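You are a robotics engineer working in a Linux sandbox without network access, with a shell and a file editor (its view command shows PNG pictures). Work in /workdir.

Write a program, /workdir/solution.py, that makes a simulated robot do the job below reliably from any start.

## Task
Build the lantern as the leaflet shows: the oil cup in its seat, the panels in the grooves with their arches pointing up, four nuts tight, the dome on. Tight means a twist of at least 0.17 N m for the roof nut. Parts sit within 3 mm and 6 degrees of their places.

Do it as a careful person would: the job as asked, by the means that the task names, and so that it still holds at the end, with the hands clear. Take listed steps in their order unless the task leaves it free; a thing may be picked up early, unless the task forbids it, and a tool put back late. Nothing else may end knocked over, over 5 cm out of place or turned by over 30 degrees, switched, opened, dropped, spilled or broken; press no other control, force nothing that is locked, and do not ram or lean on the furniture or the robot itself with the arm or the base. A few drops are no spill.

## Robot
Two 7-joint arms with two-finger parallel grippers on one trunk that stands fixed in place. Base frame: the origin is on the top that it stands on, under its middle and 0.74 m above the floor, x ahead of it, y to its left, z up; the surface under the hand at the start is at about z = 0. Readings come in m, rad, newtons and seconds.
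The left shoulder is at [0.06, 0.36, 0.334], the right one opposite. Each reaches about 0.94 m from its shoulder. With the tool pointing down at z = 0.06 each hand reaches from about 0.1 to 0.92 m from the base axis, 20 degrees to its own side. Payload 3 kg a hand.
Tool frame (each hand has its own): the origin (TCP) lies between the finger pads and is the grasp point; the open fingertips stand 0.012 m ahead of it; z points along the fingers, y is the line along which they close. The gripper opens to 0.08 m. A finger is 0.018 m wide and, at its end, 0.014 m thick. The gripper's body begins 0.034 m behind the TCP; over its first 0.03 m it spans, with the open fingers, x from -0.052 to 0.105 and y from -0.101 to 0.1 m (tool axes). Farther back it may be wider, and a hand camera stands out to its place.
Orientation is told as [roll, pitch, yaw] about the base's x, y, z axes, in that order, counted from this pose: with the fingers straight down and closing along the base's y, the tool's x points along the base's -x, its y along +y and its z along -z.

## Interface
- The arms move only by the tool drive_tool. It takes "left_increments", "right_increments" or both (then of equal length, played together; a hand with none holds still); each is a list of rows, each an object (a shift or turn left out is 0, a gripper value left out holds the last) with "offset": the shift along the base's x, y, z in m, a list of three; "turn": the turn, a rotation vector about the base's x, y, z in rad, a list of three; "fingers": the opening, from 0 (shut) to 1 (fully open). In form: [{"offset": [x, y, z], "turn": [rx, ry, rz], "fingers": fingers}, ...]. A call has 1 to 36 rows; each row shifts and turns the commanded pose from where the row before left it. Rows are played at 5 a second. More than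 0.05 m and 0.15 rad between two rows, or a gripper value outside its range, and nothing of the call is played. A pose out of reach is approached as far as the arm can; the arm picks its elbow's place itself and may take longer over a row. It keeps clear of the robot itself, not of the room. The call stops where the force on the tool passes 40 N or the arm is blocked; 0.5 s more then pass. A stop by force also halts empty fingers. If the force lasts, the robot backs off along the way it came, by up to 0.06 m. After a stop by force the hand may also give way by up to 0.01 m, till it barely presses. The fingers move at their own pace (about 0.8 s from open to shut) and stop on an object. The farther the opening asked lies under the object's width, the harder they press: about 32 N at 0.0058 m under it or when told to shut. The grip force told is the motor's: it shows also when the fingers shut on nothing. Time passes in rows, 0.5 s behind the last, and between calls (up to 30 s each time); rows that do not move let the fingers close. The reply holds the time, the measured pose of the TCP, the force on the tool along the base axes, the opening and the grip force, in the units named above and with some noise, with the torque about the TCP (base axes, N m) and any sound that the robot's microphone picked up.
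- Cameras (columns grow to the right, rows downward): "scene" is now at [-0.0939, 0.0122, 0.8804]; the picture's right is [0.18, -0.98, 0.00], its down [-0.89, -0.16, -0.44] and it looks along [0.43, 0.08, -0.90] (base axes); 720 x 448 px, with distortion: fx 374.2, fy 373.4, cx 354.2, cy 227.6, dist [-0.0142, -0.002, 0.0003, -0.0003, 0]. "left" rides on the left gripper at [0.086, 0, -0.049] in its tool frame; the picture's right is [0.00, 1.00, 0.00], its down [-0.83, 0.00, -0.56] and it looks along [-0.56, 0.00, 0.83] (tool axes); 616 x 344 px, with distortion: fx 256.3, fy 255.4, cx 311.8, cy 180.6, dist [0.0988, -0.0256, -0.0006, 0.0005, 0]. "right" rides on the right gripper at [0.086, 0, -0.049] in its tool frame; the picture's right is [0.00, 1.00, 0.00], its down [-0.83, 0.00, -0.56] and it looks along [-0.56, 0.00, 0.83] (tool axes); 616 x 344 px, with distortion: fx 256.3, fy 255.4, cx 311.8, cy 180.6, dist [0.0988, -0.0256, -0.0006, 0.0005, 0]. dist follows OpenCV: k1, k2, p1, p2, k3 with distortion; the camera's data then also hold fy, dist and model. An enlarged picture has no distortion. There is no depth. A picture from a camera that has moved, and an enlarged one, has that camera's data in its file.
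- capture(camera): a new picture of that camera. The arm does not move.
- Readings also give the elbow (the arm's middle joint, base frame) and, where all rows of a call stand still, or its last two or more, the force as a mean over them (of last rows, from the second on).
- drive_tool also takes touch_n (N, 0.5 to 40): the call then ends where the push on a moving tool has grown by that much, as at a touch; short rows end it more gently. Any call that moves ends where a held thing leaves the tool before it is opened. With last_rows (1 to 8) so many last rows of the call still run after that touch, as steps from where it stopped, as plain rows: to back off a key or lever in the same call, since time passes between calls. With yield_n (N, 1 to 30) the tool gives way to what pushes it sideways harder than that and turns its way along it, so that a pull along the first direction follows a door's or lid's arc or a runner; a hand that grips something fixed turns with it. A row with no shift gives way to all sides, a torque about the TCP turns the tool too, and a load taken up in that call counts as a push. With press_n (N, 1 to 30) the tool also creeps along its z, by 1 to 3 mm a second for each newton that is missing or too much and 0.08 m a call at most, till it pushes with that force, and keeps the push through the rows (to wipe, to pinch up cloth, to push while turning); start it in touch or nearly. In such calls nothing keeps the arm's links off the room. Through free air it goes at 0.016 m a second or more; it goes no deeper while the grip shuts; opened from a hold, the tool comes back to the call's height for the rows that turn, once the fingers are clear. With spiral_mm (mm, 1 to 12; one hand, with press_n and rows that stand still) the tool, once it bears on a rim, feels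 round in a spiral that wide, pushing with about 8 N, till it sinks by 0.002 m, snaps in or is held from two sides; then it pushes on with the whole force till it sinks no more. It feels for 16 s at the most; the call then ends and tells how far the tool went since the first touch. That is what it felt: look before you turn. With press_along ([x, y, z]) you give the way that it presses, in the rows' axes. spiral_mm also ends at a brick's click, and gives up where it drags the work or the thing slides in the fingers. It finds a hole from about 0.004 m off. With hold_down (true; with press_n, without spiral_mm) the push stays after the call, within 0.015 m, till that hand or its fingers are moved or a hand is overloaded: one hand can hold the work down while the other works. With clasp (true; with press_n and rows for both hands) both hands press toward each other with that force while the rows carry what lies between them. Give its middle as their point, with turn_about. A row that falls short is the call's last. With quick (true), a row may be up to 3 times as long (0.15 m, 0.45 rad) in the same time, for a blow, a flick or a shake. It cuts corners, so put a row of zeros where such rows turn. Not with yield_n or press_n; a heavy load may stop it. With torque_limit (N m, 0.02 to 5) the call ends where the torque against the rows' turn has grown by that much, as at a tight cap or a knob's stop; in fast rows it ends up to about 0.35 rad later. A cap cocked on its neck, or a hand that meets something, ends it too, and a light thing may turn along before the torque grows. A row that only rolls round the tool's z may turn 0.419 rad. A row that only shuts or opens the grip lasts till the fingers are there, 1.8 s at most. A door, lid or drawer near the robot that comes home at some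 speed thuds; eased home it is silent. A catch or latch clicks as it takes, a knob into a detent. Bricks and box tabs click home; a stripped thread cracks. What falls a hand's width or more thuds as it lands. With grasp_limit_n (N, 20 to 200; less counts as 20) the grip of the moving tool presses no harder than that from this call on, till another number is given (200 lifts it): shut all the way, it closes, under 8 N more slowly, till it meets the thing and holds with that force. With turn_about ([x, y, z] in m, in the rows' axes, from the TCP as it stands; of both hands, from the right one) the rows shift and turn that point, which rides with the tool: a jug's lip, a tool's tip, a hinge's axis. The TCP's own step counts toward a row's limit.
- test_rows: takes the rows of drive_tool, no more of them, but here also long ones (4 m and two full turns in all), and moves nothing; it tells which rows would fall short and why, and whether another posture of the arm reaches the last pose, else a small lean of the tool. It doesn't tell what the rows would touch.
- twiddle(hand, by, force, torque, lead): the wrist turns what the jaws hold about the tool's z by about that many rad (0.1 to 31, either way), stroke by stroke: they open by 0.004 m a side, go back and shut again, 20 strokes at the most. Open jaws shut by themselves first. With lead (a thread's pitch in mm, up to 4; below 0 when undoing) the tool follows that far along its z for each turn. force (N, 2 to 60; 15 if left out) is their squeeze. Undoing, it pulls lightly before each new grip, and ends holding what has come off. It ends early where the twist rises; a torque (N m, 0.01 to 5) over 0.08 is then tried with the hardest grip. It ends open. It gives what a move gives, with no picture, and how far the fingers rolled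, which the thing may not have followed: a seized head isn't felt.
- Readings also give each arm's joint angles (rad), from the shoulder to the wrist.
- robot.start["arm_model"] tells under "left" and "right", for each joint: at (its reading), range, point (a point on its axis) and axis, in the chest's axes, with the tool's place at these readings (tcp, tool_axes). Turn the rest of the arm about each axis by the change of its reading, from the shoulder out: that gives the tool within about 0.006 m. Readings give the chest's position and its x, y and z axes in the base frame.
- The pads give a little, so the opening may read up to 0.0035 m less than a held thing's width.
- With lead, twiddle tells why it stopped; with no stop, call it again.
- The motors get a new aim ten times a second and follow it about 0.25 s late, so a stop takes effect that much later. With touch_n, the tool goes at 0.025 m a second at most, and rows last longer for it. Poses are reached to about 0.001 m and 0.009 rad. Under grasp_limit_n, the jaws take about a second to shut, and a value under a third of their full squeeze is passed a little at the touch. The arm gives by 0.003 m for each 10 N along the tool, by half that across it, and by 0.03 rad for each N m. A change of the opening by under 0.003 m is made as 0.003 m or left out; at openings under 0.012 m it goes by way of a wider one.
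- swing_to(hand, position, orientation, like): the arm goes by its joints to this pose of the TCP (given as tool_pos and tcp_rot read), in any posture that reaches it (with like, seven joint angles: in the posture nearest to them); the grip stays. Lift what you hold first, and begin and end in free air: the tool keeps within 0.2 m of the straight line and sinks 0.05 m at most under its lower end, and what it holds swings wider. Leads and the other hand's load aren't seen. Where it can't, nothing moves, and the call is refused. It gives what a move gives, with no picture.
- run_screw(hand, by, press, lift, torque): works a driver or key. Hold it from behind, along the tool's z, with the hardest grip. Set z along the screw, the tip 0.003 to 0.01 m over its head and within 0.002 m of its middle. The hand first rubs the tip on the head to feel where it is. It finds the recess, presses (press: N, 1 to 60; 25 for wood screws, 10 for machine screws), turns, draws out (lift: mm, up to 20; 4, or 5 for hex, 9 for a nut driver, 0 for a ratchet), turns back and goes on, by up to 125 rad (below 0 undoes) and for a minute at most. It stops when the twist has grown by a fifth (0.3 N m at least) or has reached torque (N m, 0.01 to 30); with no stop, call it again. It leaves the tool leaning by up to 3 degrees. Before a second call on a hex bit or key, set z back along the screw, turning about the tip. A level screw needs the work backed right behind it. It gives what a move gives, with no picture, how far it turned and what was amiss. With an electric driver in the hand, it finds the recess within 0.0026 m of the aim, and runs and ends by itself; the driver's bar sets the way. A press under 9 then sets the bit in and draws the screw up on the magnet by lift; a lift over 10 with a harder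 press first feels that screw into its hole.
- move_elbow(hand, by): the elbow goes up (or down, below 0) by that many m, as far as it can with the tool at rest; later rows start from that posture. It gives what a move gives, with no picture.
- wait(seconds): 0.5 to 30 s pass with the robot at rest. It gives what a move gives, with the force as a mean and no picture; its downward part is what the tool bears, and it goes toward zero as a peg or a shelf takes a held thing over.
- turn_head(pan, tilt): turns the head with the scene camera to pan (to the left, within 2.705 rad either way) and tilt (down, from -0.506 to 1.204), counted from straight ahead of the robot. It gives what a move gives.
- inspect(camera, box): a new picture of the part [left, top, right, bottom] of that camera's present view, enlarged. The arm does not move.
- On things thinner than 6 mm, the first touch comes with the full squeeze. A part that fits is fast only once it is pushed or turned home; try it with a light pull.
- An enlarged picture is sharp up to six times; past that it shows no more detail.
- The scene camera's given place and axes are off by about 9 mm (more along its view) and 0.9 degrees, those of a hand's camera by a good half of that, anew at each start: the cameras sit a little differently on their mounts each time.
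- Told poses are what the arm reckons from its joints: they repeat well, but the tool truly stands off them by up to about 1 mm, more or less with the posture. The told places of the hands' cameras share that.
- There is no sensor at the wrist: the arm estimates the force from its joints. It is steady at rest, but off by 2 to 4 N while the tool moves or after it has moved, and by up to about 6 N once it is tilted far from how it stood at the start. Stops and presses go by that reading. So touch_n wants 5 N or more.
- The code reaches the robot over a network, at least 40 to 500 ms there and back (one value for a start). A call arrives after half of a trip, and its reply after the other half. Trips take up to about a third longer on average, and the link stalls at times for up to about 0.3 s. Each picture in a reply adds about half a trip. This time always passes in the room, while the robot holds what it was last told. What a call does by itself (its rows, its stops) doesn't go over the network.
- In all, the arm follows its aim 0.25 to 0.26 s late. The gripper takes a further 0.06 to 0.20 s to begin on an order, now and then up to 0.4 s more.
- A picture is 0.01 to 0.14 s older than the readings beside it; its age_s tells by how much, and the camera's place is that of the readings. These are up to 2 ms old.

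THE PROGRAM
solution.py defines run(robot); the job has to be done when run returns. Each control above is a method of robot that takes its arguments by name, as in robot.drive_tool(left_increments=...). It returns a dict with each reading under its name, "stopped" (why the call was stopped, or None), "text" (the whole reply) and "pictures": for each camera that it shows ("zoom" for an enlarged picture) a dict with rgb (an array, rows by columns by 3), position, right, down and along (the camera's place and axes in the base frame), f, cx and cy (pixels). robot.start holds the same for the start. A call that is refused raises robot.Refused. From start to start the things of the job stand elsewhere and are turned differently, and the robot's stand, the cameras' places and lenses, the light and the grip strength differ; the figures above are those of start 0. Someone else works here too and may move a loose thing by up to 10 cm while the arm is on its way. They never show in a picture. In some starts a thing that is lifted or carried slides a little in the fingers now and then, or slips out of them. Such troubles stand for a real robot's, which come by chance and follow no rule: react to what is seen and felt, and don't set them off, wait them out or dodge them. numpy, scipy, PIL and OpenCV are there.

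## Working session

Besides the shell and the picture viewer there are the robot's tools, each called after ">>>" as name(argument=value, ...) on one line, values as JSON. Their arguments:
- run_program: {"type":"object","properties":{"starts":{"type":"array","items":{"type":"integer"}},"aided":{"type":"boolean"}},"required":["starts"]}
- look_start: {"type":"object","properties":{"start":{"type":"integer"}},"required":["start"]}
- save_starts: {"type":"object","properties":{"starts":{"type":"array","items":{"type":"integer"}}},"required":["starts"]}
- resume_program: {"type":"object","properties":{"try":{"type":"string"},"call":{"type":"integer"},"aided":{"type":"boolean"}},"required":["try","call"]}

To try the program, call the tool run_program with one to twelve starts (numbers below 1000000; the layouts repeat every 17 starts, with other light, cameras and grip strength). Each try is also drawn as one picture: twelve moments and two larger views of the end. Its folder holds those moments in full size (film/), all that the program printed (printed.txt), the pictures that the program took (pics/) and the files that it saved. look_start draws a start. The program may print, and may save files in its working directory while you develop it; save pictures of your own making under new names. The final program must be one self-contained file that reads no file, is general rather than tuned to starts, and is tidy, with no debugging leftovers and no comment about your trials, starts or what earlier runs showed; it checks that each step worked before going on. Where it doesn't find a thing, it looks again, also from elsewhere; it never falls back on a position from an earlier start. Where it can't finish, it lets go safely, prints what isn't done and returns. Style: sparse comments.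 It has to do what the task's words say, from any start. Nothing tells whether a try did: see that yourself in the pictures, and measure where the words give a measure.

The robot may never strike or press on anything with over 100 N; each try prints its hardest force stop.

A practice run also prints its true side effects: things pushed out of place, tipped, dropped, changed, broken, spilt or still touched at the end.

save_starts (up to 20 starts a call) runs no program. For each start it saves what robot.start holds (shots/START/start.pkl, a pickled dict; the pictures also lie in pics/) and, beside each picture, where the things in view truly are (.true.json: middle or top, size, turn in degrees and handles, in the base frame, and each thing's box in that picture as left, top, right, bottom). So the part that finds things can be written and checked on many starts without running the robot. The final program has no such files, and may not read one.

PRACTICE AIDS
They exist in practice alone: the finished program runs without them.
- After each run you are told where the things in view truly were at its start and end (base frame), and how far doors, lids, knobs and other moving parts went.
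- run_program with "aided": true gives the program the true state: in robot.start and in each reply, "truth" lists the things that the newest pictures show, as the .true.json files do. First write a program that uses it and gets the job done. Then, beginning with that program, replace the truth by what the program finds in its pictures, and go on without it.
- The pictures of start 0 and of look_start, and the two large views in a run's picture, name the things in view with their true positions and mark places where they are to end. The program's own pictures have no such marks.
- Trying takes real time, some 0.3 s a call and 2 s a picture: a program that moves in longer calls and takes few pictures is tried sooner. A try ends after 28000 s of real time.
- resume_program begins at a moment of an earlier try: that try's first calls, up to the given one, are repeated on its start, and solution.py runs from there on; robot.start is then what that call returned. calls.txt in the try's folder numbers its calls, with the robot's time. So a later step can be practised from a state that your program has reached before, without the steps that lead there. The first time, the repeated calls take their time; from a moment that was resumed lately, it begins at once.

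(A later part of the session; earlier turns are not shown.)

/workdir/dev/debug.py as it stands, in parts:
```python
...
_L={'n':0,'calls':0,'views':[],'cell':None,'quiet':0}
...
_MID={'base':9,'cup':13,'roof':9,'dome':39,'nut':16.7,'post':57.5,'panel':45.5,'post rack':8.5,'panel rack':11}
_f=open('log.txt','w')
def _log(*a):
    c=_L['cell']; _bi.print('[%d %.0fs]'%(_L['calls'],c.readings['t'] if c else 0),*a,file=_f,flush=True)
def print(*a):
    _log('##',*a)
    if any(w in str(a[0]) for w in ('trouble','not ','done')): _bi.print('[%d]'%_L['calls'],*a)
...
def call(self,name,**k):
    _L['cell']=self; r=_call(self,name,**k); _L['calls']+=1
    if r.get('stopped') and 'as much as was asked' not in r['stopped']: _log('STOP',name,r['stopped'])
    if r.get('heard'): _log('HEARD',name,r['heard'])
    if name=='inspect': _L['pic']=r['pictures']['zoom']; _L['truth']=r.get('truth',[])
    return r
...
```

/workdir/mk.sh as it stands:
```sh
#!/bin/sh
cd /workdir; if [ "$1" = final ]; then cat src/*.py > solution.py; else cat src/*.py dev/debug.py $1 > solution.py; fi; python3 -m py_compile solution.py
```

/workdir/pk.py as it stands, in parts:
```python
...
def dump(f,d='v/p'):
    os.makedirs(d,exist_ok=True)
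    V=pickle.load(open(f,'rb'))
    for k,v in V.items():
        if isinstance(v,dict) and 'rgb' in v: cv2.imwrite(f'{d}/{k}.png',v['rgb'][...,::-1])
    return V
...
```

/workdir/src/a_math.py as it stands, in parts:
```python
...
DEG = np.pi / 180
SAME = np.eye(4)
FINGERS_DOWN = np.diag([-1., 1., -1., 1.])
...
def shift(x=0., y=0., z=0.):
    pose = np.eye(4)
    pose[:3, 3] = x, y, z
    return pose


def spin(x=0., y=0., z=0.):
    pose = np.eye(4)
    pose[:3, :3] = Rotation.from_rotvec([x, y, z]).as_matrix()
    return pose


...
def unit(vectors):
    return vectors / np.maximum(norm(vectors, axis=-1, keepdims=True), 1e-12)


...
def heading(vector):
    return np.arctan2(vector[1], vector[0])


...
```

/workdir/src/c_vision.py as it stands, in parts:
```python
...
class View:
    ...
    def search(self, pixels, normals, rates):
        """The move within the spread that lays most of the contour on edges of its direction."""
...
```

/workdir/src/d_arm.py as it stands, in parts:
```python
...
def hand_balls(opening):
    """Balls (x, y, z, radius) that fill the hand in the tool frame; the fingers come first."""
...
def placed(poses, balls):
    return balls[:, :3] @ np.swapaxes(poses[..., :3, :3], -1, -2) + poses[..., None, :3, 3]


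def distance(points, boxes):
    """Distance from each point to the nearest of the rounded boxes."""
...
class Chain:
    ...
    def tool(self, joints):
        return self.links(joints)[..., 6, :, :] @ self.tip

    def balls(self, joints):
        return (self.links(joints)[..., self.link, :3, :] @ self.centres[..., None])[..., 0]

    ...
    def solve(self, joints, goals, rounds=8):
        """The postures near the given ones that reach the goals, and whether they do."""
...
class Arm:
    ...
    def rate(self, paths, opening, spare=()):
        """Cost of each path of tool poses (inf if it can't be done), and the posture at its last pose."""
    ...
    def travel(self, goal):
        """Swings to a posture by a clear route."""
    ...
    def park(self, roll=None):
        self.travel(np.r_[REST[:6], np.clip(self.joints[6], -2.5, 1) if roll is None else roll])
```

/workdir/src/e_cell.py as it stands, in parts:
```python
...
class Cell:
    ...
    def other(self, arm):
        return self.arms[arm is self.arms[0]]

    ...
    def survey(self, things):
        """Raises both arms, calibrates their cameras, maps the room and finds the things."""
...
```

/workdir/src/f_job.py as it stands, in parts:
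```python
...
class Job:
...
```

```bash
cd /workdir; tail -n +14 runs/012_start5/log.txt | head -50; sed -n 48,58p runs/012_start5/calls.txt | cut -c1-400
```

```text
[23 20s] ## site cost 0.23249715111713007
[23 20s] choose ('cup', np.float64(0.63), 'left', array([ 0.63,  0.11,  0.65,  2.47, -0.12,  0.59, -0.46]), 'tilt 0') cpu 0.9
[23 20s] fetch cup left  
[27 27s]   fit v27 cup 0.71 mv [ 1.5  1.9 -0. ] [0. 0. 0.] err [-1.9  0.2 -0. ] 0.0 tilt 0.0/0
[29 29s]   fit v29 cup 0.69 mv [ 0.8  0.1 -0.6] [0. 0. 0.] err [-1.1  0.2 -0.6] 0.0 tilt 0.0/0
[35 36s]   fit v35 cup* 0.52 mv [-1.9 -4.4 -2.2] [-1.3  0.5 -0. ] err [-2.1 -3.6 -2.6] 0.0 tilt 1.5/0
[36 40s] insert left cup 
[37 40s]   fit v37 base 0.85 mv [-1.4  1.3 -0.1] [0.  0.  0.3] err [ 0.  -0.  -0.1] 0.4 tilt 0.0/0
[37 40s]   fit v37 cup* 0.72 mv [-3.5 -1.   1.9] [-0.4  0.7  0. ] err [ 0.1  0.5 -1.1] 0.0 tilt 0.9/2
[39 42s]   fit v39 cup* 0.66 mv [-0.5 -0.3  1. ] [-0.2  0.5  0. ] err [-0.9 -0.  -0.7] 0.0 tilt 0.5/1
[39 42s]   fit v39 base 0.74 mv [ 0.1  0.2 -0.7] [ 0.   0.  -0.1] err [ 0.1  0.1 -0.8] 0.2 tilt 0.0/0
[43 46s] ## cup left 0.5 [-0.1 -0.   0.5] [1.4 0.6 1.5]
[43 46s] release left cup base 
[47 50s]   fit v47 base 0.85 mv [ 0.4 -0.2 -0.4] [ 0.   0.  -0.1] err [ 0.5 -0.1 -0.4] 0.1 tilt 0.0/0
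[47 50s]   fit v47 cup 0.74 mv [ 0.1 -0.   0.1] [-0.  0.  0.] err [-0.4 -0.1 -0.3] 0.0 tilt 0.0/0
[47 50s] choose ('post', np.float64(0.87), 'right', array([ 0.43,  0.78,  1.1 ,  1.67, -0.75,  1.17, -2.47]), 'tilt 0') cpu 0.9
[47 50s] fetch post right  
[52 60s]   fit v52 post rack 0.82 mv [ 2.2  0.4 -0.3] [ 0.  0. -0.] 
[54 61s]   fit v54 post 0.79 mv [-0.1  0.1 -0.1] [-0.3  0.3  0. ] err [-0.9 -0.6 -0.9] -0.3 tilt 0.4/0
[56 64s] ## trouble: the right hand fell short of its goal
[56 64s] recover
[57 66s] choose ('post', np.float64(0.6), 'right', array([ 0.42,  0.8 ,  1.12,  1.66, -0.76,  1.19, -2.47]), 'tilt 0') cpu 1.0
[57 66s] fetch post right  
[59 68s]   fit v59 post rack 0.82 mv [-0.   0.2 -0.3] [0. 0. 0.] 
[61 69s]   fit v61 post 0.79 mv [ 0.2 -0.3 -0. ] [-0.1  0.1  0.1] err [-0.8 -0.6 -0.9] -0.2 tilt 0.5/0
[63 72s] ## trouble: the right hand fell short of its goal
[63 72s] recover
[64 74s] choose ('post', np.float64(0.64), 'right', array([ 0.47,  0.74,  1.04,  1.66, -0.69,  1.15, -2.51]), 'tilt 1') cpu 1.4
[64 74s] fetch post right  
[66 76s]   fit v66 post rack 0.82 mv [-0.1 -0.3 -0.4] [0.  0.  0.1] 
[68 78s]   fit v68 post 0.79 mv [ 0.1  0.  -0.1] [-0. -0.  0.] err [-1.  -0.8 -1. ] 0.0 tilt 0.5/0
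[70 81s] ## trouble: the right hand fell short of its goal
[70 81s] recover
[71 82s] choose ('post', np.float64(0.73), 'right', array([ 0.55,  0.66,  0.91,  1.68, -0.57,  1.1 , -2.58]), 'tilt 1') cpu 1.0
[71 82s] fetch post right  
[73 84s]   fit v73 post rack 0.80 mv [-0.1 -0.1 -0.2] [ 0.  0. -0.] 
[75 86s]   fit v75 post 0.78 mv [-0.3  0.1 -0.1] [-0.2  0.1 -0.1] err [-1.3 -0.6 -0.9] -0.1 tilt 0.8/0
[77 89s] ## trouble: the right hand fell short of its goal
[77 89s] recover
[78 90s] choose ('post', np.float64(0.63), 'right', array([ 0.45,  0.77,  1.07,  1.66, -0.72,  1.18, -2.5 ]), 'tilt 1') cpu 0.9
[78 90s] fetch post right  
[80 92s]   fit v80 post rack 0.80 mv [ 0.   0.2 -0.2] [ 0.   0.  -0.1] 
[82 94s]   fit v82 post 0.79 mv [ 0.3 -0.2 -0. ] [ 0.1 -0.1  0.1] err [-1.1 -0.8 -1. ] -0.1 tilt 0.6/0
[84 97s] ## trouble: the right hand fell short of its goal
[84 97s] recover
[85 99s] choose ('post', np.float64(0.7), 'right', array([ 0.52,  0.69,  0.96,  1.67, -0.61,  1.12, -2.55]), 'tilt 1') cpu 1.0
[85 99s] fetch post right  
[87 101s]   fit v87 post rack 0.81 mv [-0.1  0.2 -0.3] [0.  0.  0.1] 
[89 102s]   fit v89 post 0.76 mv [ 0.1 -0.2  0. ] [ 0.1 -0.  -0.2] err [-1.2 -0.8 -1.1] -0.2 tilt 0.5/0
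[91 105s] ## trouble: the right hand fell short of its goal
48 53.2 s swing_to
49 55.6 s swing_to
50 57.7 s swing_to
51 59.7 s swing_to
52 59.9 s inspect
53 61.4 s drive_tool
54 61.5 s inspect
55 62.5 s drive_tool
56 64.3 s drive_tool
57 65.9 s drive_tool
58 67.8 s swing_to
```

```bash
cd /workdir; python3 - <<'E'
p='dev/debug.py'; s=open(p).read()
s=s.replace("""    if r.get('stopped') and""","""    if name!='inspect':
        kk={a:(('%d rows sum %s %s %s'%(len(b),np.sum([x.get('offset',[0,0,0]) for x in b],0)*1000,np.sum([x.get('turn',[0,0,0]) for x in b],0)/DEG,[x['fingers'] for x in b if 'fingers' in x])) if 'increments' in a else (np.round(b,3).tolist() if isinstance(b,list) else b)) for a,b in k.items()}
        _bi.print('[%d]'%_L['calls'],name,kk,'\\n   ',r['text'].replace('\\n',' | '),file=_v,flush=True)
    if r.get('stopped') and""",1).replace("_f=open('log.txt','w')","_f=open('log.txt','w'); _v=open('verbose.txt','w')")
open(p,'w').write(s)
E
cat > v.sh <<'E'
#!/bin/sh
# v.sh run from to : compact replies
python3 - "$@" <<'P'
import sys,re
r,a,b=sys.argv[1],int(sys.argv[2]),int(sys.argv[3]); L=open(r+'/verbose.txt').read().split('\n')
for h,t in zip(L[::2],L[1::2]):
    n=int(h[1:h.index(']')])
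    if a<=n<=b:
        arm='left' if 'left' in h else 'right'; o='right' if arm=='left' else 'left'
        parts=[p for p in t.strip().split(' | ') if not p.startswith((o+'_','chest','head','t:')) and 'elbow:' not in p and not p.startswith('truth')]
        print(h[:230]); print('    ',' | '.join(parts).replace(arm+'_','')[:900])
P
E
chmod +x v.sh; ./mk.sh
```

```text
(no output)
```

>>> run_program(starts=[5], aided=true)

```text
start 5: the program ran to its end; ended at 130 s after 106 calls; force stops 0; side effects: none; picture: runs/013_start5/film.png
truly, at the start (base frame, m): lantern base middle [0.376, -0.107, 0.009], turned 178.0 degrees; oil cup middle [0.197, -0.096, 0.013], turned -85.0 degrees; lantern roof middle [0.548, -0.047, 0.009], turned -95.0 degrees; grooved post middle [0.242, 0.28, 0.064], turned -119.0 degrees; pierced panel middle [0.471, 0.125, 0.052], turned -74.0 degrees; grooved post middle [0.216, 0.234, 0.064], turned -119.0 degrees; pierced panel middle [0.509, 0.136, 0.052], turned -74.0 degrees; grooved post middle [0.191, 0.189, 0.064], turned -119.0 degrees; pierced panel middle [0.547, 0.147, 0.052], turned -74.0 degrees; grooved post middle [0.166, 0.143, 0.064], turned -119.0 degrees; pierced panel middle [0.586, 0.159, 0.052], turned -74.0 degrees; lantern dome middle [0.305, -0.319, 0.039], turned 112.0 degrees; roof nut middle [0.254, -0.408, 0.012], turned -40.0 degrees; roof nut middle [0.456, -0.311, 0.012], turned 172.0 degrees; roof nut middle [0.248, -0.173, 0.012], turned -165.0 degrees; roof nut middle [0.3, -0.204, 0.012], turned 79.0 degrees
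truly, at the end (base frame, m): lantern base middle [0.376, -0.107, 0.009], turned 178.0 degrees; oil cup middle [0.376, -0.107, 0.026], turned -13.0 degrees; lantern roof middle [0.548, -0.047, 0.009], turned -95.0 degrees; grooved post middle [0.242, 0.28, 0.064], turned -119.0 degrees; pierced panel middle [0.471, 0.125, 0.052], turned -74.0 degrees; grooved post middle [0.216, 0.234, 0.064], turned -119.0 degrees; pierced panel middle [0.509, 0.136, 0.052], turned -74.0 degrees; grooved post middle [0.191, 0.189, 0.064], turned -119.0 degrees; pierced panel middle [0.547, 0.147, 0.052], turned -74.0 degrees; grooved post middle [0.166, 0.143, 0.064], turned -119.0 degrees; pierced panel middle [0.586, 0.159, 0.052], turned -74.0 degrees; lantern dome middle [0.305, -0.319, 0.039], turned 112.0 degrees; roof nut middle [0.254, -0.408, 0.012], turned -40.0 degrees; roof nut middle [0.456, -0.311, 0.012], turned 172.0 degrees; roof nut middle [0.248, -0.173, 0.012], turned -165.0 degrees; roof nut middle [0.3, -0.204, 0.012], turned 79.0 degrees
[56] trouble: the right hand fell short of its goal
[63] trouble: the right hand fell short of its goal
[70] trouble: the right hand fell short of its goal
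[77] trouble: the right hand fell short of its goal
[84] trouble: the right hand fell short of its goal
[91] trouble: the right hand fell short of its goal
[98] trouble: the right hand fell short of its goal
[105] trouble: the right hand fell short of its goal
[106] not finished: it failed too often
```

```bash
cd /workdir; ./v.sh runs/013_start5 50 57;  ./v.sh runs/013_start5 28 35
```

```text
[50] swing_to {'hand': 'right', 'position': [0.485, -0.052, 0.414], 'orientation': [0.382, 0.216, 2.882], 'like': [0.227, 0.016, 0.545, 1.836, -0.379, 1.531, -2.006]} 
     tool_pos: [0.4844, -0.0519, 0.4134] | tcp_rot: [0.382, 0.218, 2.883] | contact_force: [0.2, -3.6, 0.3] | wrist_torque: [0.41, -0.16, 0.15] | opening: 0.08 | grasp_force: 0.1 | joint angles: [0.283, 0.014, 0.49, 1.84, -0.379, 1.529, -2.005]
[51] swing_to {'hand': 'right', 'position': [0.239, 0.279, 0.232], 'orientation': [-0.0, 0.0, -2.082], 'like': [0.428, 0.782, 1.104, 1.673, -0.751, 1.173, -2.473]} 
     tool_pos: [0.2377, 0.2791, 0.2318] | tcp_rot: [0.002, 0.002, -2.081] | contact_force: [0.9, 0.0, 0.1] | wrist_torque: [0.08, -0.04, 0.1] | opening: 0.08 | grasp_force: 0.0 | joint angles: [0.44, 0.766, 1.086, 1.676, -0.735, 1.162, -2.482]
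[53] drive_tool {'right_increments': '3 rows sum [  2.9    0.25 -89.18] [-0.04  0.16 -0.07] [0.35]'} 
     tool_pos: [0.2405, 0.2793, 0.1427] | tcp_rot: [0.0, -0.002, -2.082] | contact_force: [0.5, -1.2, -0.1] | wrist_torque: [0.07, -0.14, -0.03] | opening: 0.0279 | grasp_force: 0.1 | joint angles: [0.501, 0.876, 0.969, 1.703, -0.831, 1.03, -2.436] | right joints allow a turn about the tool's z of: [4.538, -1.222]
[55] drive_tool {'right_increments': '1 rows sum [ 0.8  -0.08 -8.16] [-0.17  0.31  0.11] []'} 
     tool_pos: [0.2422, 0.279, 0.1343] | tcp_rot: [-0.007, -0.005, -2.082] | contact_force: [0.2, -1.6, -0.4] | wrist_torque: [0.14, 0.0, 0.21] | opening: 0.0279 | grasp_force: 0.1 | joint angles: [0.503, 0.89, 0.96, 1.702, -0.834, 1.018, -2.44] | right joints allow a turn about the tool's z of: [4.538, -1.222]
[56] drive_tool {'right_increments': '8 rows sum [ -0.9    0.22 -37.76] [-0.22 -0.12  0.12] []', 'touch_n': 7} 
     tool_pos: [0.2419, 0.2795, 0.1124] | tcp_rot: [-0.004, -0.011, -2.083] | contact_force: [0.3, -2.3, -0.9] | wrist_torque: [0.16, 0.0, 0.17] | opening: 0.0279 | grasp_force: 0.1 | joint angles: [0.525, 0.923, 0.929, 1.689, -0.855, 0.998, -2.433] | right hand out of reach, approached as far as the arm can: row 6 (row 6: the arm would meet the robot's body; short by 0.005 m and 0.0 rad) | right joints allow a turn about the tool's z of: [4.712, -1.222]
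[57] drive_tool {'right_increments': '5 rows sum [  0.   0. 100.] [0. 0. 0.] []'} 
     tool_pos: [0.2422, 0.2784, 0.213] | tcp_rot: [-0.004, -0.009, -2.083] | contact_force: [1.3, -1.5, -0.8] | wrist_torque: [0.11, -0.2, -0.11] | opening: 0.0279 | grasp_force: 0.1 | joint angles: [0.445, 0.796, 1.065, 1.677, -0.75, 1.143, -2.48] | right joints allow a turn about the tool's z of: [4.887, -1.222]
[28] drive_tool {'left_increments': '3 rows sum [   1.58    1.78 -111.63] [-0.04  0.31 -0.21] [0.75]'} 
     tool_pos: [0.1951, -0.0962, 0.0483] | tcp_rot: [-0.005, -0.001, -1.839] | contact_force: [1.4, 0.7, -0.6] | wrist_torque: [-0.06, 0.01, -0.13] | opening: 0.0601 | grasp_force: 0.1 | joint angles: [0.757, 0.433, 0.442, 2.431, -0.518, 0.36, -0.185] | left joints allow a turn about the tool's z of: [3.84, -3.316]
[30] drive_tool {'left_increments': '1 rows sum [ 0.71  0.69 -8.74] [-0.02 -0.29  0.37] []'} 
     tool_pos: [0.1959, -0.0958, 0.0397] | tcp_rot: [-0.004, -0.004, -1.829] | contact_force: [0.3, 0.0, 0.4] | wrist_torque: [-0.01, -0.03, -0.09] | opening: 0.0601 | grasp_force: 0.1 | joint angles: [0.778, 0.456, 0.415, 2.426, -0.541, 0.34, -0.161] | left joints allow a turn about the tool's z of: [3.84, -3.316]
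[31] drive_tool {'left_increments': '4 rows sum [ -0.09   0.29 -15.14] [ 0.16 -0.28 -0.21] []', 'touch_n': 7} 
     tool_pos: [0.1956, -0.0952, 0.0248] | tcp_rot: [0.005, -0.002, -1.831] | contact_force: [0.0, -0.5, 0.2] | wrist_torque: [0.1, -0.04, 0.09] | opening: 0.0601 | grasp_force: 0.1 | joint angles: [0.824, 0.494, 0.361, 2.412, -0.592, 0.311, -0.115] | left joints allow a turn about the tool's z of: [3.84, -3.316]
[32] drive_tool {'left_increments': '1 rows sum [0 0 0] [0. 0. 0.] [0.0]'} 
     tool_pos: [0.1956, -0.0954, 0.025] | tcp_rot: [0.004, 0.007, -1.831] | contact_force: [-0.2, -0.2, -0.3] | mean force: [-0.04, -0.27, 0.0] | wrist_torque: [0.05, 0.01, 0.05] | opening: 0.0386 | grasp_force: 40.9 | joint angles: [0.822, 0.494, 0.367, 2.407, -0.586, 0.323, -0.119] | left joints allow a turn about the tool's z of: [3.84, -3.316]
[33] drive_tool {'left_increments': '4 rows sum [ 0.  0. 20.] [0. 0. 0.] []'} 
     tool_pos: [0.1956, -0.0949, 0.0448] | tcp_rot: [0.004, 0.007, -1.831] | contact_force: [0.3, -0.5, 0.1] | wrist_torque: [0.14, 0.07, -0.05] | opening: 0.0386 | grasp_force: 41.2 | joint angles: [0.78, 0.44, 0.419, 2.428, -0.538, 0.36, -0.157] | left joints allow a turn about the tool's z of: [3.84, -3.316]
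[34] drive_tool {'left_increments': '4 rows sum [  0.   0. 115.] [0. 0. 0.] []'} 
     tool_pos: [0.1954, -0.0945, 0.1593] | tcp_rot: [0.004, 0.007, -1.831] | contact_force: [0.1, 0.1, -1.7] | wrist_torque: [0.18, 0.01, 0.19] | opening: 0.0386 | grasp_force: 41.0 | joint angles: [0.579, 0.105, 0.691, 2.478, -0.133, 0.59, -0.452] | left joints allow a turn about the tool's z of: [3.84, -2.443]
```

```bash
cd /workdir; cat > dev/x1.py <<'E'

def run(robot):
    _L['out']=open('views.pkl','wb')
    job=Job(robot); c=job.cell; rng=np.random.default_rng(1); out=[]
    c.survey([job.base, job.cup, job.roof, job.dome, *job.racks, *job.nuts])
    for arm in c.arms:
        c.other(arm).park(); n=0
        for it in range(300):
            if n>=26: break
            centre=[(0.06,.36),(0.06,-.36),(0,0)][it%3]; a=rng.uniform(-1.5,1.5); r=rng.uniform(.14,.3)
            p=np.array(centre)+r*np.array([np.cos(a),np.sin(a)])
            G=shift(*p,.23)@spin(z=rng.uniform(-np.pi,np.pi))@FINGERS_DOWN
            cost,post=arm.rate(G[None,None],.03)
            if not np.isfinite(cost[0]): continue
            try: arm.travel(post[0])
            except Trouble as e:
                _log('x',e); continue
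            n+=1
            for k in range(8):
                d=np.r_[unit(np.array(centre)-p)*rng.uniform(-.01,.06)+rng.normal(0,.015,2),0]; t=rng.uniform(-.6,.6)
                rows=[{'offset':(d/3).tolist(),'turn':[0,0,t/3]}]*3+[{'offset':[0,0,-.007]}]*30
                r=c.call('test_rows',**{arm.name+'_increments':rows})
                out.append(dict(arm=arm.name,joints=arm.joints,pose=arm.pose,d=d,t=t,text=r['text'],other=c.other(arm).joints))
        _pk.dump(out,open('x1.pkl','wb'))
E
./mk.sh dev/x1.py
```

```text
(no output)
```

>>> run_program(starts=[5], aided=true)

```text
start 5: the program ran to its end; ended at 393 s after 577 calls; force stops 0; side effects: none; picture: runs/014_start5/film.png
truly, at the start (base frame, m): lantern base middle [0.376, -0.107, 0.009], turned 178.0 degrees; oil cup middle [0.197, -0.096, 0.013], turned -85.0 degrees; lantern roof middle [0.548, -0.047, 0.009], turned -95.0 degrees; grooved post middle [0.242, 0.28, 0.064], turned -119.0 degrees; pierced panel middle [0.471, 0.125, 0.052], turned -74.0 degrees; grooved post middle [0.216, 0.234, 0.064], turned -119.0 degrees; pierced panel middle [0.509, 0.136, 0.052], turned -74.0 degrees; grooved post middle [0.191, 0.189, 0.064], turned -119.0 degrees; pierced panel middle [0.547, 0.147, 0.052], turned -74.0 degrees; grooved post middle [0.166, 0.143, 0.064], turned -119.0 degrees; pierced panel middle [0.586, 0.159, 0.052], turned -74.0 degrees; lantern dome middle [0.305, -0.319, 0.039], turned 112.0 degrees; roof nut middle [0.254, -0.408, 0.012], turned -40.0 degrees; roof nut middle [0.456, -0.311, 0.012], turned 172.0 degrees; roof nut middle [0.248, -0.173, 0.012], turned -165.0 degrees; roof nut middle [0.3, -0.204, 0.012], turned 79.0 degrees
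truly, at the end (base frame, m): lantern base middle [0.376, -0.107, 0.009], turned 178.0 degrees; oil cup middle [0.197, -0.096, 0.013], turned -85.0 degrees; lantern roof middle [0.548, -0.047, 0.009], turned -95.0 degrees; grooved post middle [0.242, 0.28, 0.064], turned -119.0 degrees; pierced panel middle [0.471, 0.125, 0.052], turned -74.0 degrees; grooved post middle [0.216, 0.234, 0.064], turned -119.0 degrees; pierced panel middle [0.509, 0.136, 0.052], turned -74.0 degrees; grooved post middle [0.191, 0.189, 0.064], turned -119.0 degrees; pierced panel middle [0.547, 0.147, 0.052], turned -74.0 degrees; grooved post middle [0.166, 0.143, 0.064], turned -119.0 degrees; pierced panel middle [0.586, 0.159, 0.052], turned -74.0 degrees; lantern dome middle [0.305, -0.319, 0.039], turned 112.0 degrees; roof nut middle [0.254, -0.408, 0.012], turned -40.0 degrees; roof nut middle [0.456, -0.311, 0.012], turned 172.0 degrees; roof nut middle [0.248, -0.173, 0.012], turned -165.0 degrees; roof nut middle [0.3, -0.204, 0.012], turned 79.0 degrees
```

```bash
cd /workdir; python3 - <<'E'
import pickle,collections,re
o=pickle.load(open('runs/014_start5/x1.pkl','rb')); print(len(o))
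c=collections.Counter(re.sub(r'-?\d+(\.\d+)?','#',re.sub(r'(#, )+','',x['text']))[:200] for x in o)
for k,v in c.most_common(12): print(v,k)
print([x['text'] for x in o if 'body' in x['text']][0])
E
grep -c " x " runs/014_start5/log.txt; grep " x \|STOP" runs/014_start5/log.txt
```

```text
416
281 every row is in reach
8 left hand would fall short: row #, #, #, #, #, #, #, #, #, #, #, # (row #: the arm would meet the robot's body; short by # m and # rad; no clear posture reaches the last pose from here; it does with t
6 right hand would fall short: row #, #, #, #, #, #, #, #, #, #, #, #, #, # (row #: the arm would meet the robot's body; short by # m and # rad; no clear posture reaches the last pose from here; it does
6 right hand would fall short: row #, #, #, #, #, #, #, #, #, #, #, # (row #: the arm would meet the robot's body; short by # m and # rad; no clear posture reaches the last pose from here; it does with 
5 left hand would fall short: row #, #, #, #, #, #, #, #, #, #, #, #, #, #, #, #, #, #, #, #, #, #, #, #, #, #, # (row #: the arm would meet the robot's body; short by # m and # rad; another posture of 
4 left hand would fall short: row # (row #: the arm would meet the other arm; short by # m and # rad; another posture of the arm reaches the last pose)
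4 right hand would fall short: row #, #, #, #, #, #, #, #, #, #, #, #, # (row #: the arm would meet the robot's body; short by # m and # rad; no clear posture reaches the last pose from here; it does wi
3 left hand would fall short: row #, #, #, #, #, #, #, #, #, #, #, #, #, # (row #: the arm would meet the robot's body; short by # m and # rad; no clear posture reaches the last pose from here; it does 
3 left hand would fall short: row #, #, #, #, #, #, # (row #: the arm would meet the robot's body; short by # m and # rad; another posture of the arm reaches the last pose)
3 left hand would fall short: row #, #, #, #, #, #, #, #, #, #, #, #, #, #, #, #, #, #, #, #, #, #, #, #, #, # (row #: the arm would meet the other arm; short by # m and # rad; no clear posture reaches 
3 left hand would fall short: row #, #, #, #, #, #, #, #, #, # (row #: the arm would meet the robot's body; short by # m and # rad; no clear posture reaches the last pose from here; it does with the too
3 left hand would fall short: row #, #, #, #, #, #, #, #, #, #, #, #, # (row #: the arm would meet the robot's body; short by # m and # rad; no clear posture reaches the last pose from here; it does wit
left hand would fall short: row 7, 8, 9, 10, 11, 12, 13, 14, 15, 16, 17, 18, 19, 20, 21, 22, 23, 24, 25, 26, 27, 28, 29, 30, 31, 32, 33 (row 7: the arm would meet the robot's body; short by 0.007 m and 0.0 rad; another posture of the arm reaches the last pose)
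6
[63 50s] x swing_to was refused: it found no way there; nothing moved
[74 58s] x swing_to was refused: it found no way there; nothing moved
[143 99s] x swing_to was refused: it found no way there; nothing moved
[180 130s] x swing_to was refused: it found no way there; nothing moved
[303 204s] x swing_to was refused: it found no way there; nothing moved
[344 232s] x no clear way for the right arm
```

```bash
cd /workdir; cat > dev/x1a.py <<'E'
exec(open('/workdir/dev/lib.py').read())
import re
class R:
    class Refused(Exception): pass
r=R(); r.start=pickle.load(open('shots/5/start.pkl','rb')); c=Job(r).cell; A={a.name:a for a in c.arms}
o=pickle.load(open('runs/014_start5/x1.pkl','rb')); rows=[]
hand=hand_balls(.08)
for x in o:
    arm=A[x['arm']]; ch=arm.chain; P=x['pose']; m=re.search(r'\(row (\d+): ([^;]*); short by ([\d.]+)',x['text'])
    poses=[]; 
    for k in range(1,34):
        f=min(k,3)/3; T=P.copy(); T[:3,:3]=spin(z=x['t']*f)[:3,:3]@P[:3,:3]; T[:3,3]+=x['d']*f+[0,0,-.007*max(k-3,0)]; poses.append(T)
    n=int(m.group(1)) if m else 34
    j=x['joints'][None]; J=[]
    for T in poses[:n]: j=ch.solve(j,T[None],3)[0]; J.append(j[0])
    rows.append(dict(arm=arm.name,J=np.array(J),why=m.group(2) if m else None,n=n,other=x['other'],alt='another posture' in x['text']))
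pickle.dump(rows,open('dev/x1rows.pkl','wb'))
def parts(arm,J,oj):
    ch=arm.chain; oc=c.other(arm).chain; B=ch.balls(J); H=placed(ch.tool(J),hand)
    E=np.concatenate([B[:,-7:],H],1); rad=np.r_[ch.radii[-7:],hand[:,3]]
    out={}
    out['owncol']=(distance(E,[c.columns[arm.name]])-rad); out['othercol']=distance(E,[c.columns[c.other(arm).name]])-rad
    out['trunk']=distance(E,[(shift(-0.02), (0.07, 0.05, 0.05, 0, 0.9)), (shift(0.02), (0.07, 0.04, 0.02, 0, 0.2))])-rad
    out['own']=(norm(E[:,:,None]-B[:,None,:6],axis=-1)-.062).min(-1)-rad
    out['other']=(norm(E[:,:,None]-oc.balls(oj),axis=-1)-oc.radii).min(-1)-rad
    return out
if __name__=='__main__':
  import collections
  ok=collections.defaultdict(list)
  for w in rows:
    arm=A[w['arm']]; p=parts(arm,w['J'],w['other'])
    if w['why'] and w['n']>1:
        k=min(p,key=lambda k:p[k][-1].min()); b=p[k][-1].argmin(); T=arm.chain.tool(w['J'][-1])
        print(w['arm'][0],w['why'][-12:],w['n'],w['alt'],k,b-7,'%.0f'%(p[k][-1].min()*1000),(T[:3,3]*1000).round(),'%.0f'%(heading(T[:3,0])/DEG))
    if w['n']>2:
        for k in p: ok[k].append(p[k][:w['n']-2].min()*1000)
  for k in ok: print(k,np.sort(ok[k])[:25].round())
E
python3 dev/x1a.py | sort -k6,6 -k8,8n | awk 'NR%2==0 || /^[ot]/' | cut -c1-170
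```

```text
othercol [-12.  -9.  -7.  -6.  -4.  -4.  -4.  -3.  -2.  -1.  -1.  -1.   0.   1.   4.   4.   4.   4.   5.   5.   6.   7.   8.   8.  11.]
other [-8. -7. -6. -4.  1.  2.  2.  4.  5.  5.  5.  6.  7.  8.  8.  8.  8.  9.  9.  9.  9.  9. 11. 11. 11.]
own [-33. -31. -20. -15. -15. -14. -11.  -8.  -7.  -4.  -3.  -3.  -1.  -1.   1.   1.   1.   3.   5.   5.   6.   7.   7.   8.   9.]
trunk [-55. -55. -55. -55. -55. -51. -50. -49. -48. -45. -45. -44. -42. -41. -41. -41. -40. -39. -38. -37. -32. -31. -31. -31. -31.]
owncol [14. 18. 24. 25. 27. 28. 36. 38. 40. 42. 46. 47. 47. 49. 51. 51. 52. 53. 54. 54. 55. 56. 57. 59. 59.]
r he other arm 2 False othercol 16 -13 [221. 384. 230.] -73
l he other arm 2 False other 17 1 [ 211. -251.  230.] 90
l he other arm 3 False othercol 17 -18 [ 208. -353.  230.] 118
r he other arm 3 False other 17 2 [198. 273. 230.] 118
r he other arm 2 False other 21 -15 [201. 318. 230.] -72
r he other arm 2 False othercol 21 -10 [217. 335. 230.] -76
r he other arm 7 False othercol 21 -12 [205. 373. 202.] -51
l he other arm 12 False othercol 22 5 [ 209. -349.  167.] 145
l he other arm 2 False othercol 22 -14 [ 203. -300.  230.] -151
l he other arm 2 False othercol 22 -7 [ 206. -277.  230.] -168
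l he other arm 3 False othercol 22 -14 [ 201. -284.  230.] -147
l he other arm 3 False othercol 22 -2 [ 222. -373.  230.] -158
r he other arm 2 False other 22 -11 [202. 288. 230.] -178
r he other arm 3 False othercol 22 -14 [202. 281. 231.] 158
r he other arm 3 False othercol 22 -8 [208. 333. 230.] -161
l he other arm 3 False othercol 23 -15 [ 207. -362.  230.] 171
l he other arm 2 True other 17 4 [ 211. -242.  230.] 92
r he other arm 3 True other 17 2 [193. 210. 230.] 79
l he other arm 3 True other 22 1 [  93. -138.  230.] -96
l he other arm 3 True othercol 22 15 [ 229. -270.  230.] -136
r robot's body 21 False other -5 -4 [195. 307. 104.] -27
r robot's body 21 False other -5 8 [184. 291. 104.] -3
r robot's body 24 False other -5 19 [255. 354.  83.] 157
r is stretched 3 False other -5 37 [259. 415. 230.] -40
r robot's body 22 False othercol 22 -3 [202. 251.  97.] 134
l robot's body 20 False othercol 21 0 [ 237. -362.  111.] -79
l robot's body 20 False othercol 21 2 [ 217. -344.  111.] -121
l robot's body 22 False othercol 22 4 [ 238. -337.   97.] 171
r robot's body 20 False othercol 17 4 [208. 257. 111.] 69
r robot's body 21 False othercol -5 7 [254. 393. 104.] -90
l robot's body 20 False othercol 21 8 [ 246. -356.  111.] -91
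l robot's body 21 False othercol 17 12 [ 223. -349.  104.] 135
r robot's body 22 False othercol 22 16 [225. 249.  97.] 140
l robot's body 22 False othercol 21 19 [ 240. -377.   97.] -62
l robot's body 21 False othercol 17 21 [ 232. -332.  104.] 59
l robot's body 23 False othercol 22 21 [ 258. -344.   90.] 169
l robot's body 22 False othercol 22 22 [ 237. -280.   97.] -177
r robot's body 23 False othercol 22 24 [201. 244.  90.] 109
l robot's body 24 False othercol 22 25 [ 247. -272.   83.] -148
r robot's body 24 False othercol 22 26 [212. 216.  83.] 131
r robot's body 25 True own -6 -20 [ 159. -625.   76.] -56
r robot's body 26 True own -6 2 [ 241. -110.   69.] 91
r robot's body 6 True own -6 47 [ 124. -635.  255.] -91
l robot's body 7 True own -6 60 [352. 348. 253.] 71
r robot's body 3 True own -7 66 [ 130. -615.  295.] -99
l robot's body 7 True own -7 70 [356. 344. 257.] 35
l robot's body 8 True own -4 73 [194.  96. 238.] -115
l he shoulder) 32 True owncol -4 108 [345. 373.  27.] 25
r robot's body 31 False trunk -5 -55 [116.  17.  33.] 70
l robot's body 32 False trunk -4 -47 [110. -68.  27.] 166
l robot's body 30 False trunk -4 -45 [107. -63.  41.] 165
r robot's body 31 True trunk -5 -37 [ 121. -103.   36.] -25
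l robot's body 27 True trunk -4 -35 [106. -68.  62.] -153
l robot's body 26 True trunk 21 -28 [152.  48.  86.] -80
r robot's body 29 True trunk -5 -25 [116. -82.  49.] -10
l he shoulder) 27 True trunk 20 -19 [110.  48.  72.] -92
l robot's body 14 True trunk -4 -16 [ 98. -78. 153.] -169
l robot's body 15 True trunk -4 -14 [ 95. -63. 146.] 174
l robot's body 32 False trunk 22 -14 [  87. -108.   27.] 131
l he shoulder) 10 True trunk -4 0 [115. -94. 181.] -111
l robot's body 27 True trunk 21 31 [209.  75.  80.] -81
l robot's body 25 True trunk 21 45 [198.  71.  77.] -109
l robot's body 7 True trunk 16 50 [178.  87. 265.] -74
```

```bash
cd /workdir; cat > dev/x1b.py <<'E'
exec(open('/workdir/dev/x1a.py').read().split("if __name__")[0])
for w in rows:
    arm=A[w['arm']]; p=parts(arm,w['J'],w['other'])
    if w['why'] and 'other arm' not in w['why']:
        k=min(p,key=lambda k:p[k][-1].min()); T=arm.chain.tool(w['J'][-1])
        if k in('own','owncol') or (k=='trunk' and p[k][-1].min()>0): print(w['arm'][0],w['why'][-25:],w['n'],k,'%.0f'%(p[k][-1].min()*1000),(T[:3,3]*1000).round(),w['J'][-1],arm.chain.balls(w['J'][-1])[7])
E
python3 dev/x1b.py | cut -c1-170; grep -n "found no way" -B0 runs/014_start5/verbose.txt | head; python3 - <<'E'
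import pickle,numpy as np
o=pickle.load(open('/workdir/runs/014_start5/x1.pkl','rb'))
np.set_printoptions(precision=2,suppress=True)
for x in o[::8]: print(x['arm'][0],x['pose'][:2,3],x['joints'])
E
```

```text
l uld meet the robot's body 7 own 60 [352. 348. 253.] [-0.53 -0.98  0.68  2.99  0.67  1.   -2.35] [-0.11  0.2   0.56]
l uld meet the robot's body 7 own 70 [356. 344. 257.] [-0.41 -0.91  0.55  2.99  0.54  0.94 -2.86] [-0.11  0.24  0.58]
l uld meet the robot's body 2 own 71 [323. 317. 300.] [-0.34 -1.19  0.53  2.99  0.54  1.18 -2.54] [-0.18  0.23  0.52]
l nd (1 is at the shoulder) 32 owncol 108 [345. 373.  27.] [-0.27  0.26 -0.06  2.89 -1.17 -0.02 -1.85] [0.21 0.41 0.62]
l uld meet the robot's body 8 own 61 [357. 380. 243.] [-0.62 -0.91  0.68  2.99  0.66  0.94 -2.33] [-0.08  0.2   0.58]
l uld meet the robot's body 10 trunk 47 [168.  70. 229.] [ 1.71 -0.78 -0.62  2.99 -0.6   0.81 -3.21] [0.13 0.53 0.61]
l uld meet the robot's body 25 trunk 17 [177.  62.  93.] [ 2.08 -0.09 -1.03  2.99 -0.51  0.15 -3.33] [0.11 0.31 0.65]
l uld meet the robot's body 7 trunk 41 [173.  83. 271.] [ 1.56 -0.92 -0.45  2.99 -0.44  0.92 -2.62] [0.09 0.57 0.58]
l uld meet the robot's body 27 trunk 31 [209.  75.  80.] [ 2.17  0.02 -1.03  2.99  0.19  0.09 -3.6 ] [0.09 0.28 0.65]
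l uld meet the robot's body 25 trunk 45 [198.  71.  77.] [ 2.81 -0.1  -1.83  2.94 -0.47  0.2  -3.6 ] [0.13 0.3  0.65]
l uld meet the robot's body 7 trunk 50 [178.  87. 265.] [ 1.6  -0.93 -0.53  2.99 -0.52  0.94 -2.89] [0.11 0.57 0.58]
l uld meet the robot's body 8 own 73 [194.  96. 238.] [ 1.7  -0.93 -0.74  2.99 -0.71  0.96 -3.54] [0.14 0.57 0.57]
l uld meet the robot's body 6 trunk 68 [176.  94. 264.] [ 1.66 -0.98 -0.59  2.99 -0.58  1.   -3.23] [0.13 0.58 0.57]
l uld meet the robot's body 7 own 77 [196. 100. 248.] [ 1.64 -0.94 -0.67  2.99 -0.65  0.97 -3.35] [0.13 0.57 0.57]
l nd (1 is at the shoulder) 10 trunk 0 [115. -94. 181.] [ 2.44 -0.02 -0.99  2.53 -0.04  0.63 -3.6 ] [0.08 0.28 0.65]
r uld meet the robot's body 3 own 66 [ 278. -512.  290.] [-0.03 -1.21 -0.62  2.99 -0.62  1.21 -0.46] [-0.21 -0.4   0.51]
r uld meet the robot's body 26 own 2 [ 241. -110.   69.] [ 2.53 -0.31 -1.89  2.89 -1.11  0.32 -3.02] [ 0.2  -0.36  0.63]
r uld meet the robot's body 14 own 56 [ 341. -254.  183.] [-0.45 -0.85  1.05  2.99  1.01  0.88 -0.86] [-0.1  -0.2   0.57]
r nd (1 is at the shoulder) 12 own 28 [ 136. -654.  215.] [-0.61 -0.91 -0.9   2.99 -0.89  0.92 -2.08] [-0.16 -0.29  0.57]
r uld meet the robot's body 25 own -23 [ 151. -626.   76.] [ 0.05 -0.29 -1.63  2.98 -1.12  0.32 -2.68] [-0.03 -0.45  0.64]
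r uld meet the robot's body 15 own -6 [ 131. -642.  154.] [-0.43 -0.83 -1.2   2.99 -1.1   0.88 -3.06] [-0.17 -0.34  0.57]
r uld meet the robot's body 6 own 47 [ 124. -635.  255.] [-0.69 -1.09 -0.77  2.99 -0.76  1.11 -2.34] [-0.17 -0.24  0.53]
r uld meet the robot's body 3 own 66 [ 130. -615.  295.] [-0.73 -1.22 -0.61  2.99 -0.61  1.23 -2.23] [-0.18 -0.21  0.5 ]
r uld meet the robot's body 25 own -20 [ 159. -625.   76.] [ 0.08 -0.24 -1.61  2.99 -1.03  0.28 -2.67] [-0.01 -0.45  0.64]
l [0.35 0.37] [-0.51 -0.78  0.56  2.97  0.49  0.93 -2.63]
l [ 0.28 -0.35] [ 0.91  0.81  0.55  1.22 -0.41  1.22 -3.23]
l [0.16 0.08] [ 1.64 -0.74 -0.49  2.96 -0.42  0.9  -3.06]
l [ 0.25 -0.26] [ 1.19  0.4   0.1   1.79 -0.05  0.95  1.85]
l [0.23 0.09] [ 0.12 -0.9   0.96  2.85  0.81  1.08  0.52]
l [0.21 0.02] [ 2.1  -0.66 -0.99  2.73 -0.69  0.94 -1.74]
l [0.16 0.08] [ 1.68 -0.76 -0.55  2.96 -0.47  0.92 -3.13]
l [ 0.29 -0.33] [ 0.99  0.67  0.35  1.4  -0.24  1.11  1.37]
l [ 0.23 -0.01] [ 1.11 -0.26  0.04  2.65  0.02  0.75 -0.66]
l [0.17 0.06] [ 0.68 -0.67  0.61  2.89  0.47  0.89 -1.65]
l [ 0.24 -0.35] [ 0.94  0.77  0.56  1.3  -0.41  1.19  0.84]
l [ 0.11 -0.1 ] [-0.36  0.36  1.83  2.45 -0.48  0.85 -3.15]
l [ 0.18 -0.07] [ 2.36 -0.28 -1.06  2.51 -0.35  0.81 -3.35]
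l [ 0.29 -0.34] [ 0.98  0.74  0.39  1.29 -0.28  1.17  1.38]
l [ 0.11 -0.12] [-0.16  0.55  1.66  2.37 -0.69  0.96  1.  ]
l [ 0.15 -0.06] [ 2.05 -0.26 -0.69  2.58 -0.23  0.77  1.69]
l [ 0.22 -0.23] [ 1.29  0.29  0.01  1.95 -0.    0.9  -0.09]
l [ 0.27 -0.21] [ 1.22  0.28 -0.01  1.98  0.    0.89 -1.44]
l [0.24 0.11] [ 0.12 -0.89  0.9   2.88  0.77  1.06 -0.26]
l [ 0.22 -0.11] [ 0.83 -0.02  0.42  2.37  0.01  0.79 -2.92]
l [ 0.14 -0.13] [ 2.05 -0.03 -0.64  2.38 -0.02  0.79 -3.34]
l [ 0.3  -0.33] [ 0.99  0.69  0.34  1.35 -0.24  1.14 -1.07]
l [ 0.23 -0.13] [ 1.15  0.05  0.09  2.29 -0.01  0.8  -1.55]
l [ 0.26 -0.27] [ 1.18  0.44  0.09  1.73 -0.05  0.97  1.7 ]
l [ 0.23 -0.02] [ 1.09 -0.24  0.06  2.63  0.02  0.75  0.28]
l [ 0.15 -0.09] [ 2.16 -0.16 -0.78  2.49 -0.16  0.77  1.42]
r [ 0.27 -0.03] [ 0.88 -0.33  0.14  2.71  0.06  0.76 -0.01]
r [0.22 0.05] [ 1.2  -0.15  0.    2.54  0.    0.76  1.71]
r [0.25 0.26] [ 0.49  0.59  0.91  1.77 -0.54  1.05 -1.5 ]
r [ 0.32 -0.49] [ 0.12 -0.85 -0.7   2.96 -0.62  0.99 -0.44]
r [0.25 0.39] [ 0.85  1.11  1.    0.95 -0.86  1.44 -0.52]
r [ 0.26 -0.1 ] [ 1.81 -0.86 -0.97  2.83 -0.81  1.06 -0.14]
r [0.21 0.2 ] [ 0.51  0.32  0.85  2.05 -0.31  0.9  -1.62]
r [0.26 0.05] [ 1.99 -0.19 -0.88  2.5  -0.21  0.78 -1.93]
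r [0.24 0.28] [ 0.57  0.63  0.88  1.69 -0.54  1.08  1.71]
r [ 0.26 -0.11] [ 1.69 -0.82 -0.87  2.87 -0.73  1.01 -2.7 ]
r [0.3  0.32] [ 0.7   0.78  0.74  1.38 -0.54  1.19 -1.29]
r [ 0.35 -0.28] [-0.41 -0.85  0.77  2.93  0.67  1.01 -0.95]
r [0.28 0.07] [ 1.92 -0.05 -0.82  2.4  -0.05  0.78 -1.43]
r [0.32 0.28] [ 1.1   0.55  0.1   1.55 -0.06  1.04 -2.88]
r [ 0.15 -0.09] [ 1.82 -0.86 -0.68  2.97 -0.61  1.   -1.16]
r [0.24 0.33] [ 0.65  0.85  0.95  1.43 -0.71  1.23 -0.26]
r [0.29 0.34] [ 0.64  0.92  0.95  1.3  -0.74  1.28 -0.58]
r [0.2  0.09] [ 2.19 -0.14 -0.93  2.45 -0.16  0.78  1.57]
r [0.24 0.24] [ 0.71  0.39  0.63  1.9  -0.28  0.93 -3.25]
r [0.29 0.03] [ 0.99 -0.13  0.04  2.51  0.01  0.76 -3.25]
r [0.3  0.27] [ 0.88  0.51  0.39  1.67 -0.22  1.01 -2.13]
r [ 0.16 -0.64] [-0.51 -0.9  -0.83  2.93 -0.73  1.05 -2.63]
r [0.2  0.02] [ 2.37 -0.64 -1.17  2.61 -0.74  0.96 -3.17]
r [0.23 0.21] [ 0.29  0.52  1.09  1.97 -0.56  0.99 -3.36]
r [0.17 0.02] [ 2.33 -0.61 -1.07  2.66 -0.68  0.93 -3.2 ]
r [0.23 0.34] [ 0.71  0.84  0.9   1.4  -0.67  1.23  1.69]
```

```bash
cd /workdir; cat > dev/x1c.py <<'E'
exec(open('/workdir/dev/x1a.py').read().split("if __name__")[0])
F=[];OK=[]
for w in rows:
    arm=A[w['arm']]; ch=arm.chain; p=parts(arm,w['J'],w['other']); J=w['J']
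    E=np.concatenate([ch.balls(J)[:,-7:],placed(ch.tool(J),hand)],1); E=E-c.other(arm).chain.points[1]*[1,1,0]
    k=min(p,key=lambda k:p[k][-1].min())
    if w['why'] and 'body' in w['why'] and k in('other','othercol'): F.append(E[-2]*.7+E[-1]*.3)
    if w['n']>3: OK.append(E[:w['n']-2][-1])
F=np.array(F);OK=np.array(OK); rad=np.r_[ch.radii[-7:],hand[:,3]]; print(len(F),len(OK))
res=[]
for hx in np.arange(.07,.15,.01):
  for hy in np.arange(.07,.15,.01):
    for cr in (.02,.04,.06,.07):
      for zt in (.1,.11,.12,.13,.14):
        b=[(SAME,(hx,hy,cr,0,zt))]
        f=(distance(F,b)-rad).min(1); g=(distance(OK,b)-rad).min(1)
        res.append((np.sum(g<f.max()),f.std(),hx,hy,cr,zt,f.max(),f.min()))
for r_ in sorted(res)[:12]: print(np.array(r_)*[1,1000,1000,1000,1000,1000,1000,1000])
E
python3 dev/x1c.py
```

```text
38 370
[ 19.     2.84  90.    80.    70.   140.    19.56   9.83]
[ 23.     2.63  90.    80.    60.   140.    18.26   8.47]
[ 25.     2.71  90.    90.    70.   140.    18.16   6.79]
[ 25.     2.87  90.    70.    40.   140.    18.12   6.87]
[ 27.     3.22  90.    90.    60.   140.    17.47   3.58]
[ 28.     3.49  90.   100.    70.   140.    17.45   2.03]
[ 29.     3.59  90.    80.    40.   140.    17.34   1.86]
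[ 29.     3.9   90.    70.    20.   140.    17.34   0.43]
[ 30.     4.11 100.    90.    70.   140.    13.13  -0.36]
[ 30.     4.48  80.    70.    60.   140.    27.76  10.99]
[ 31.     4.25  80.    80.    70.   140.    26.39  10.8 ]
[ 31.     4.52  90.    90.    40.   140.    17.34  -1.4 ]
```

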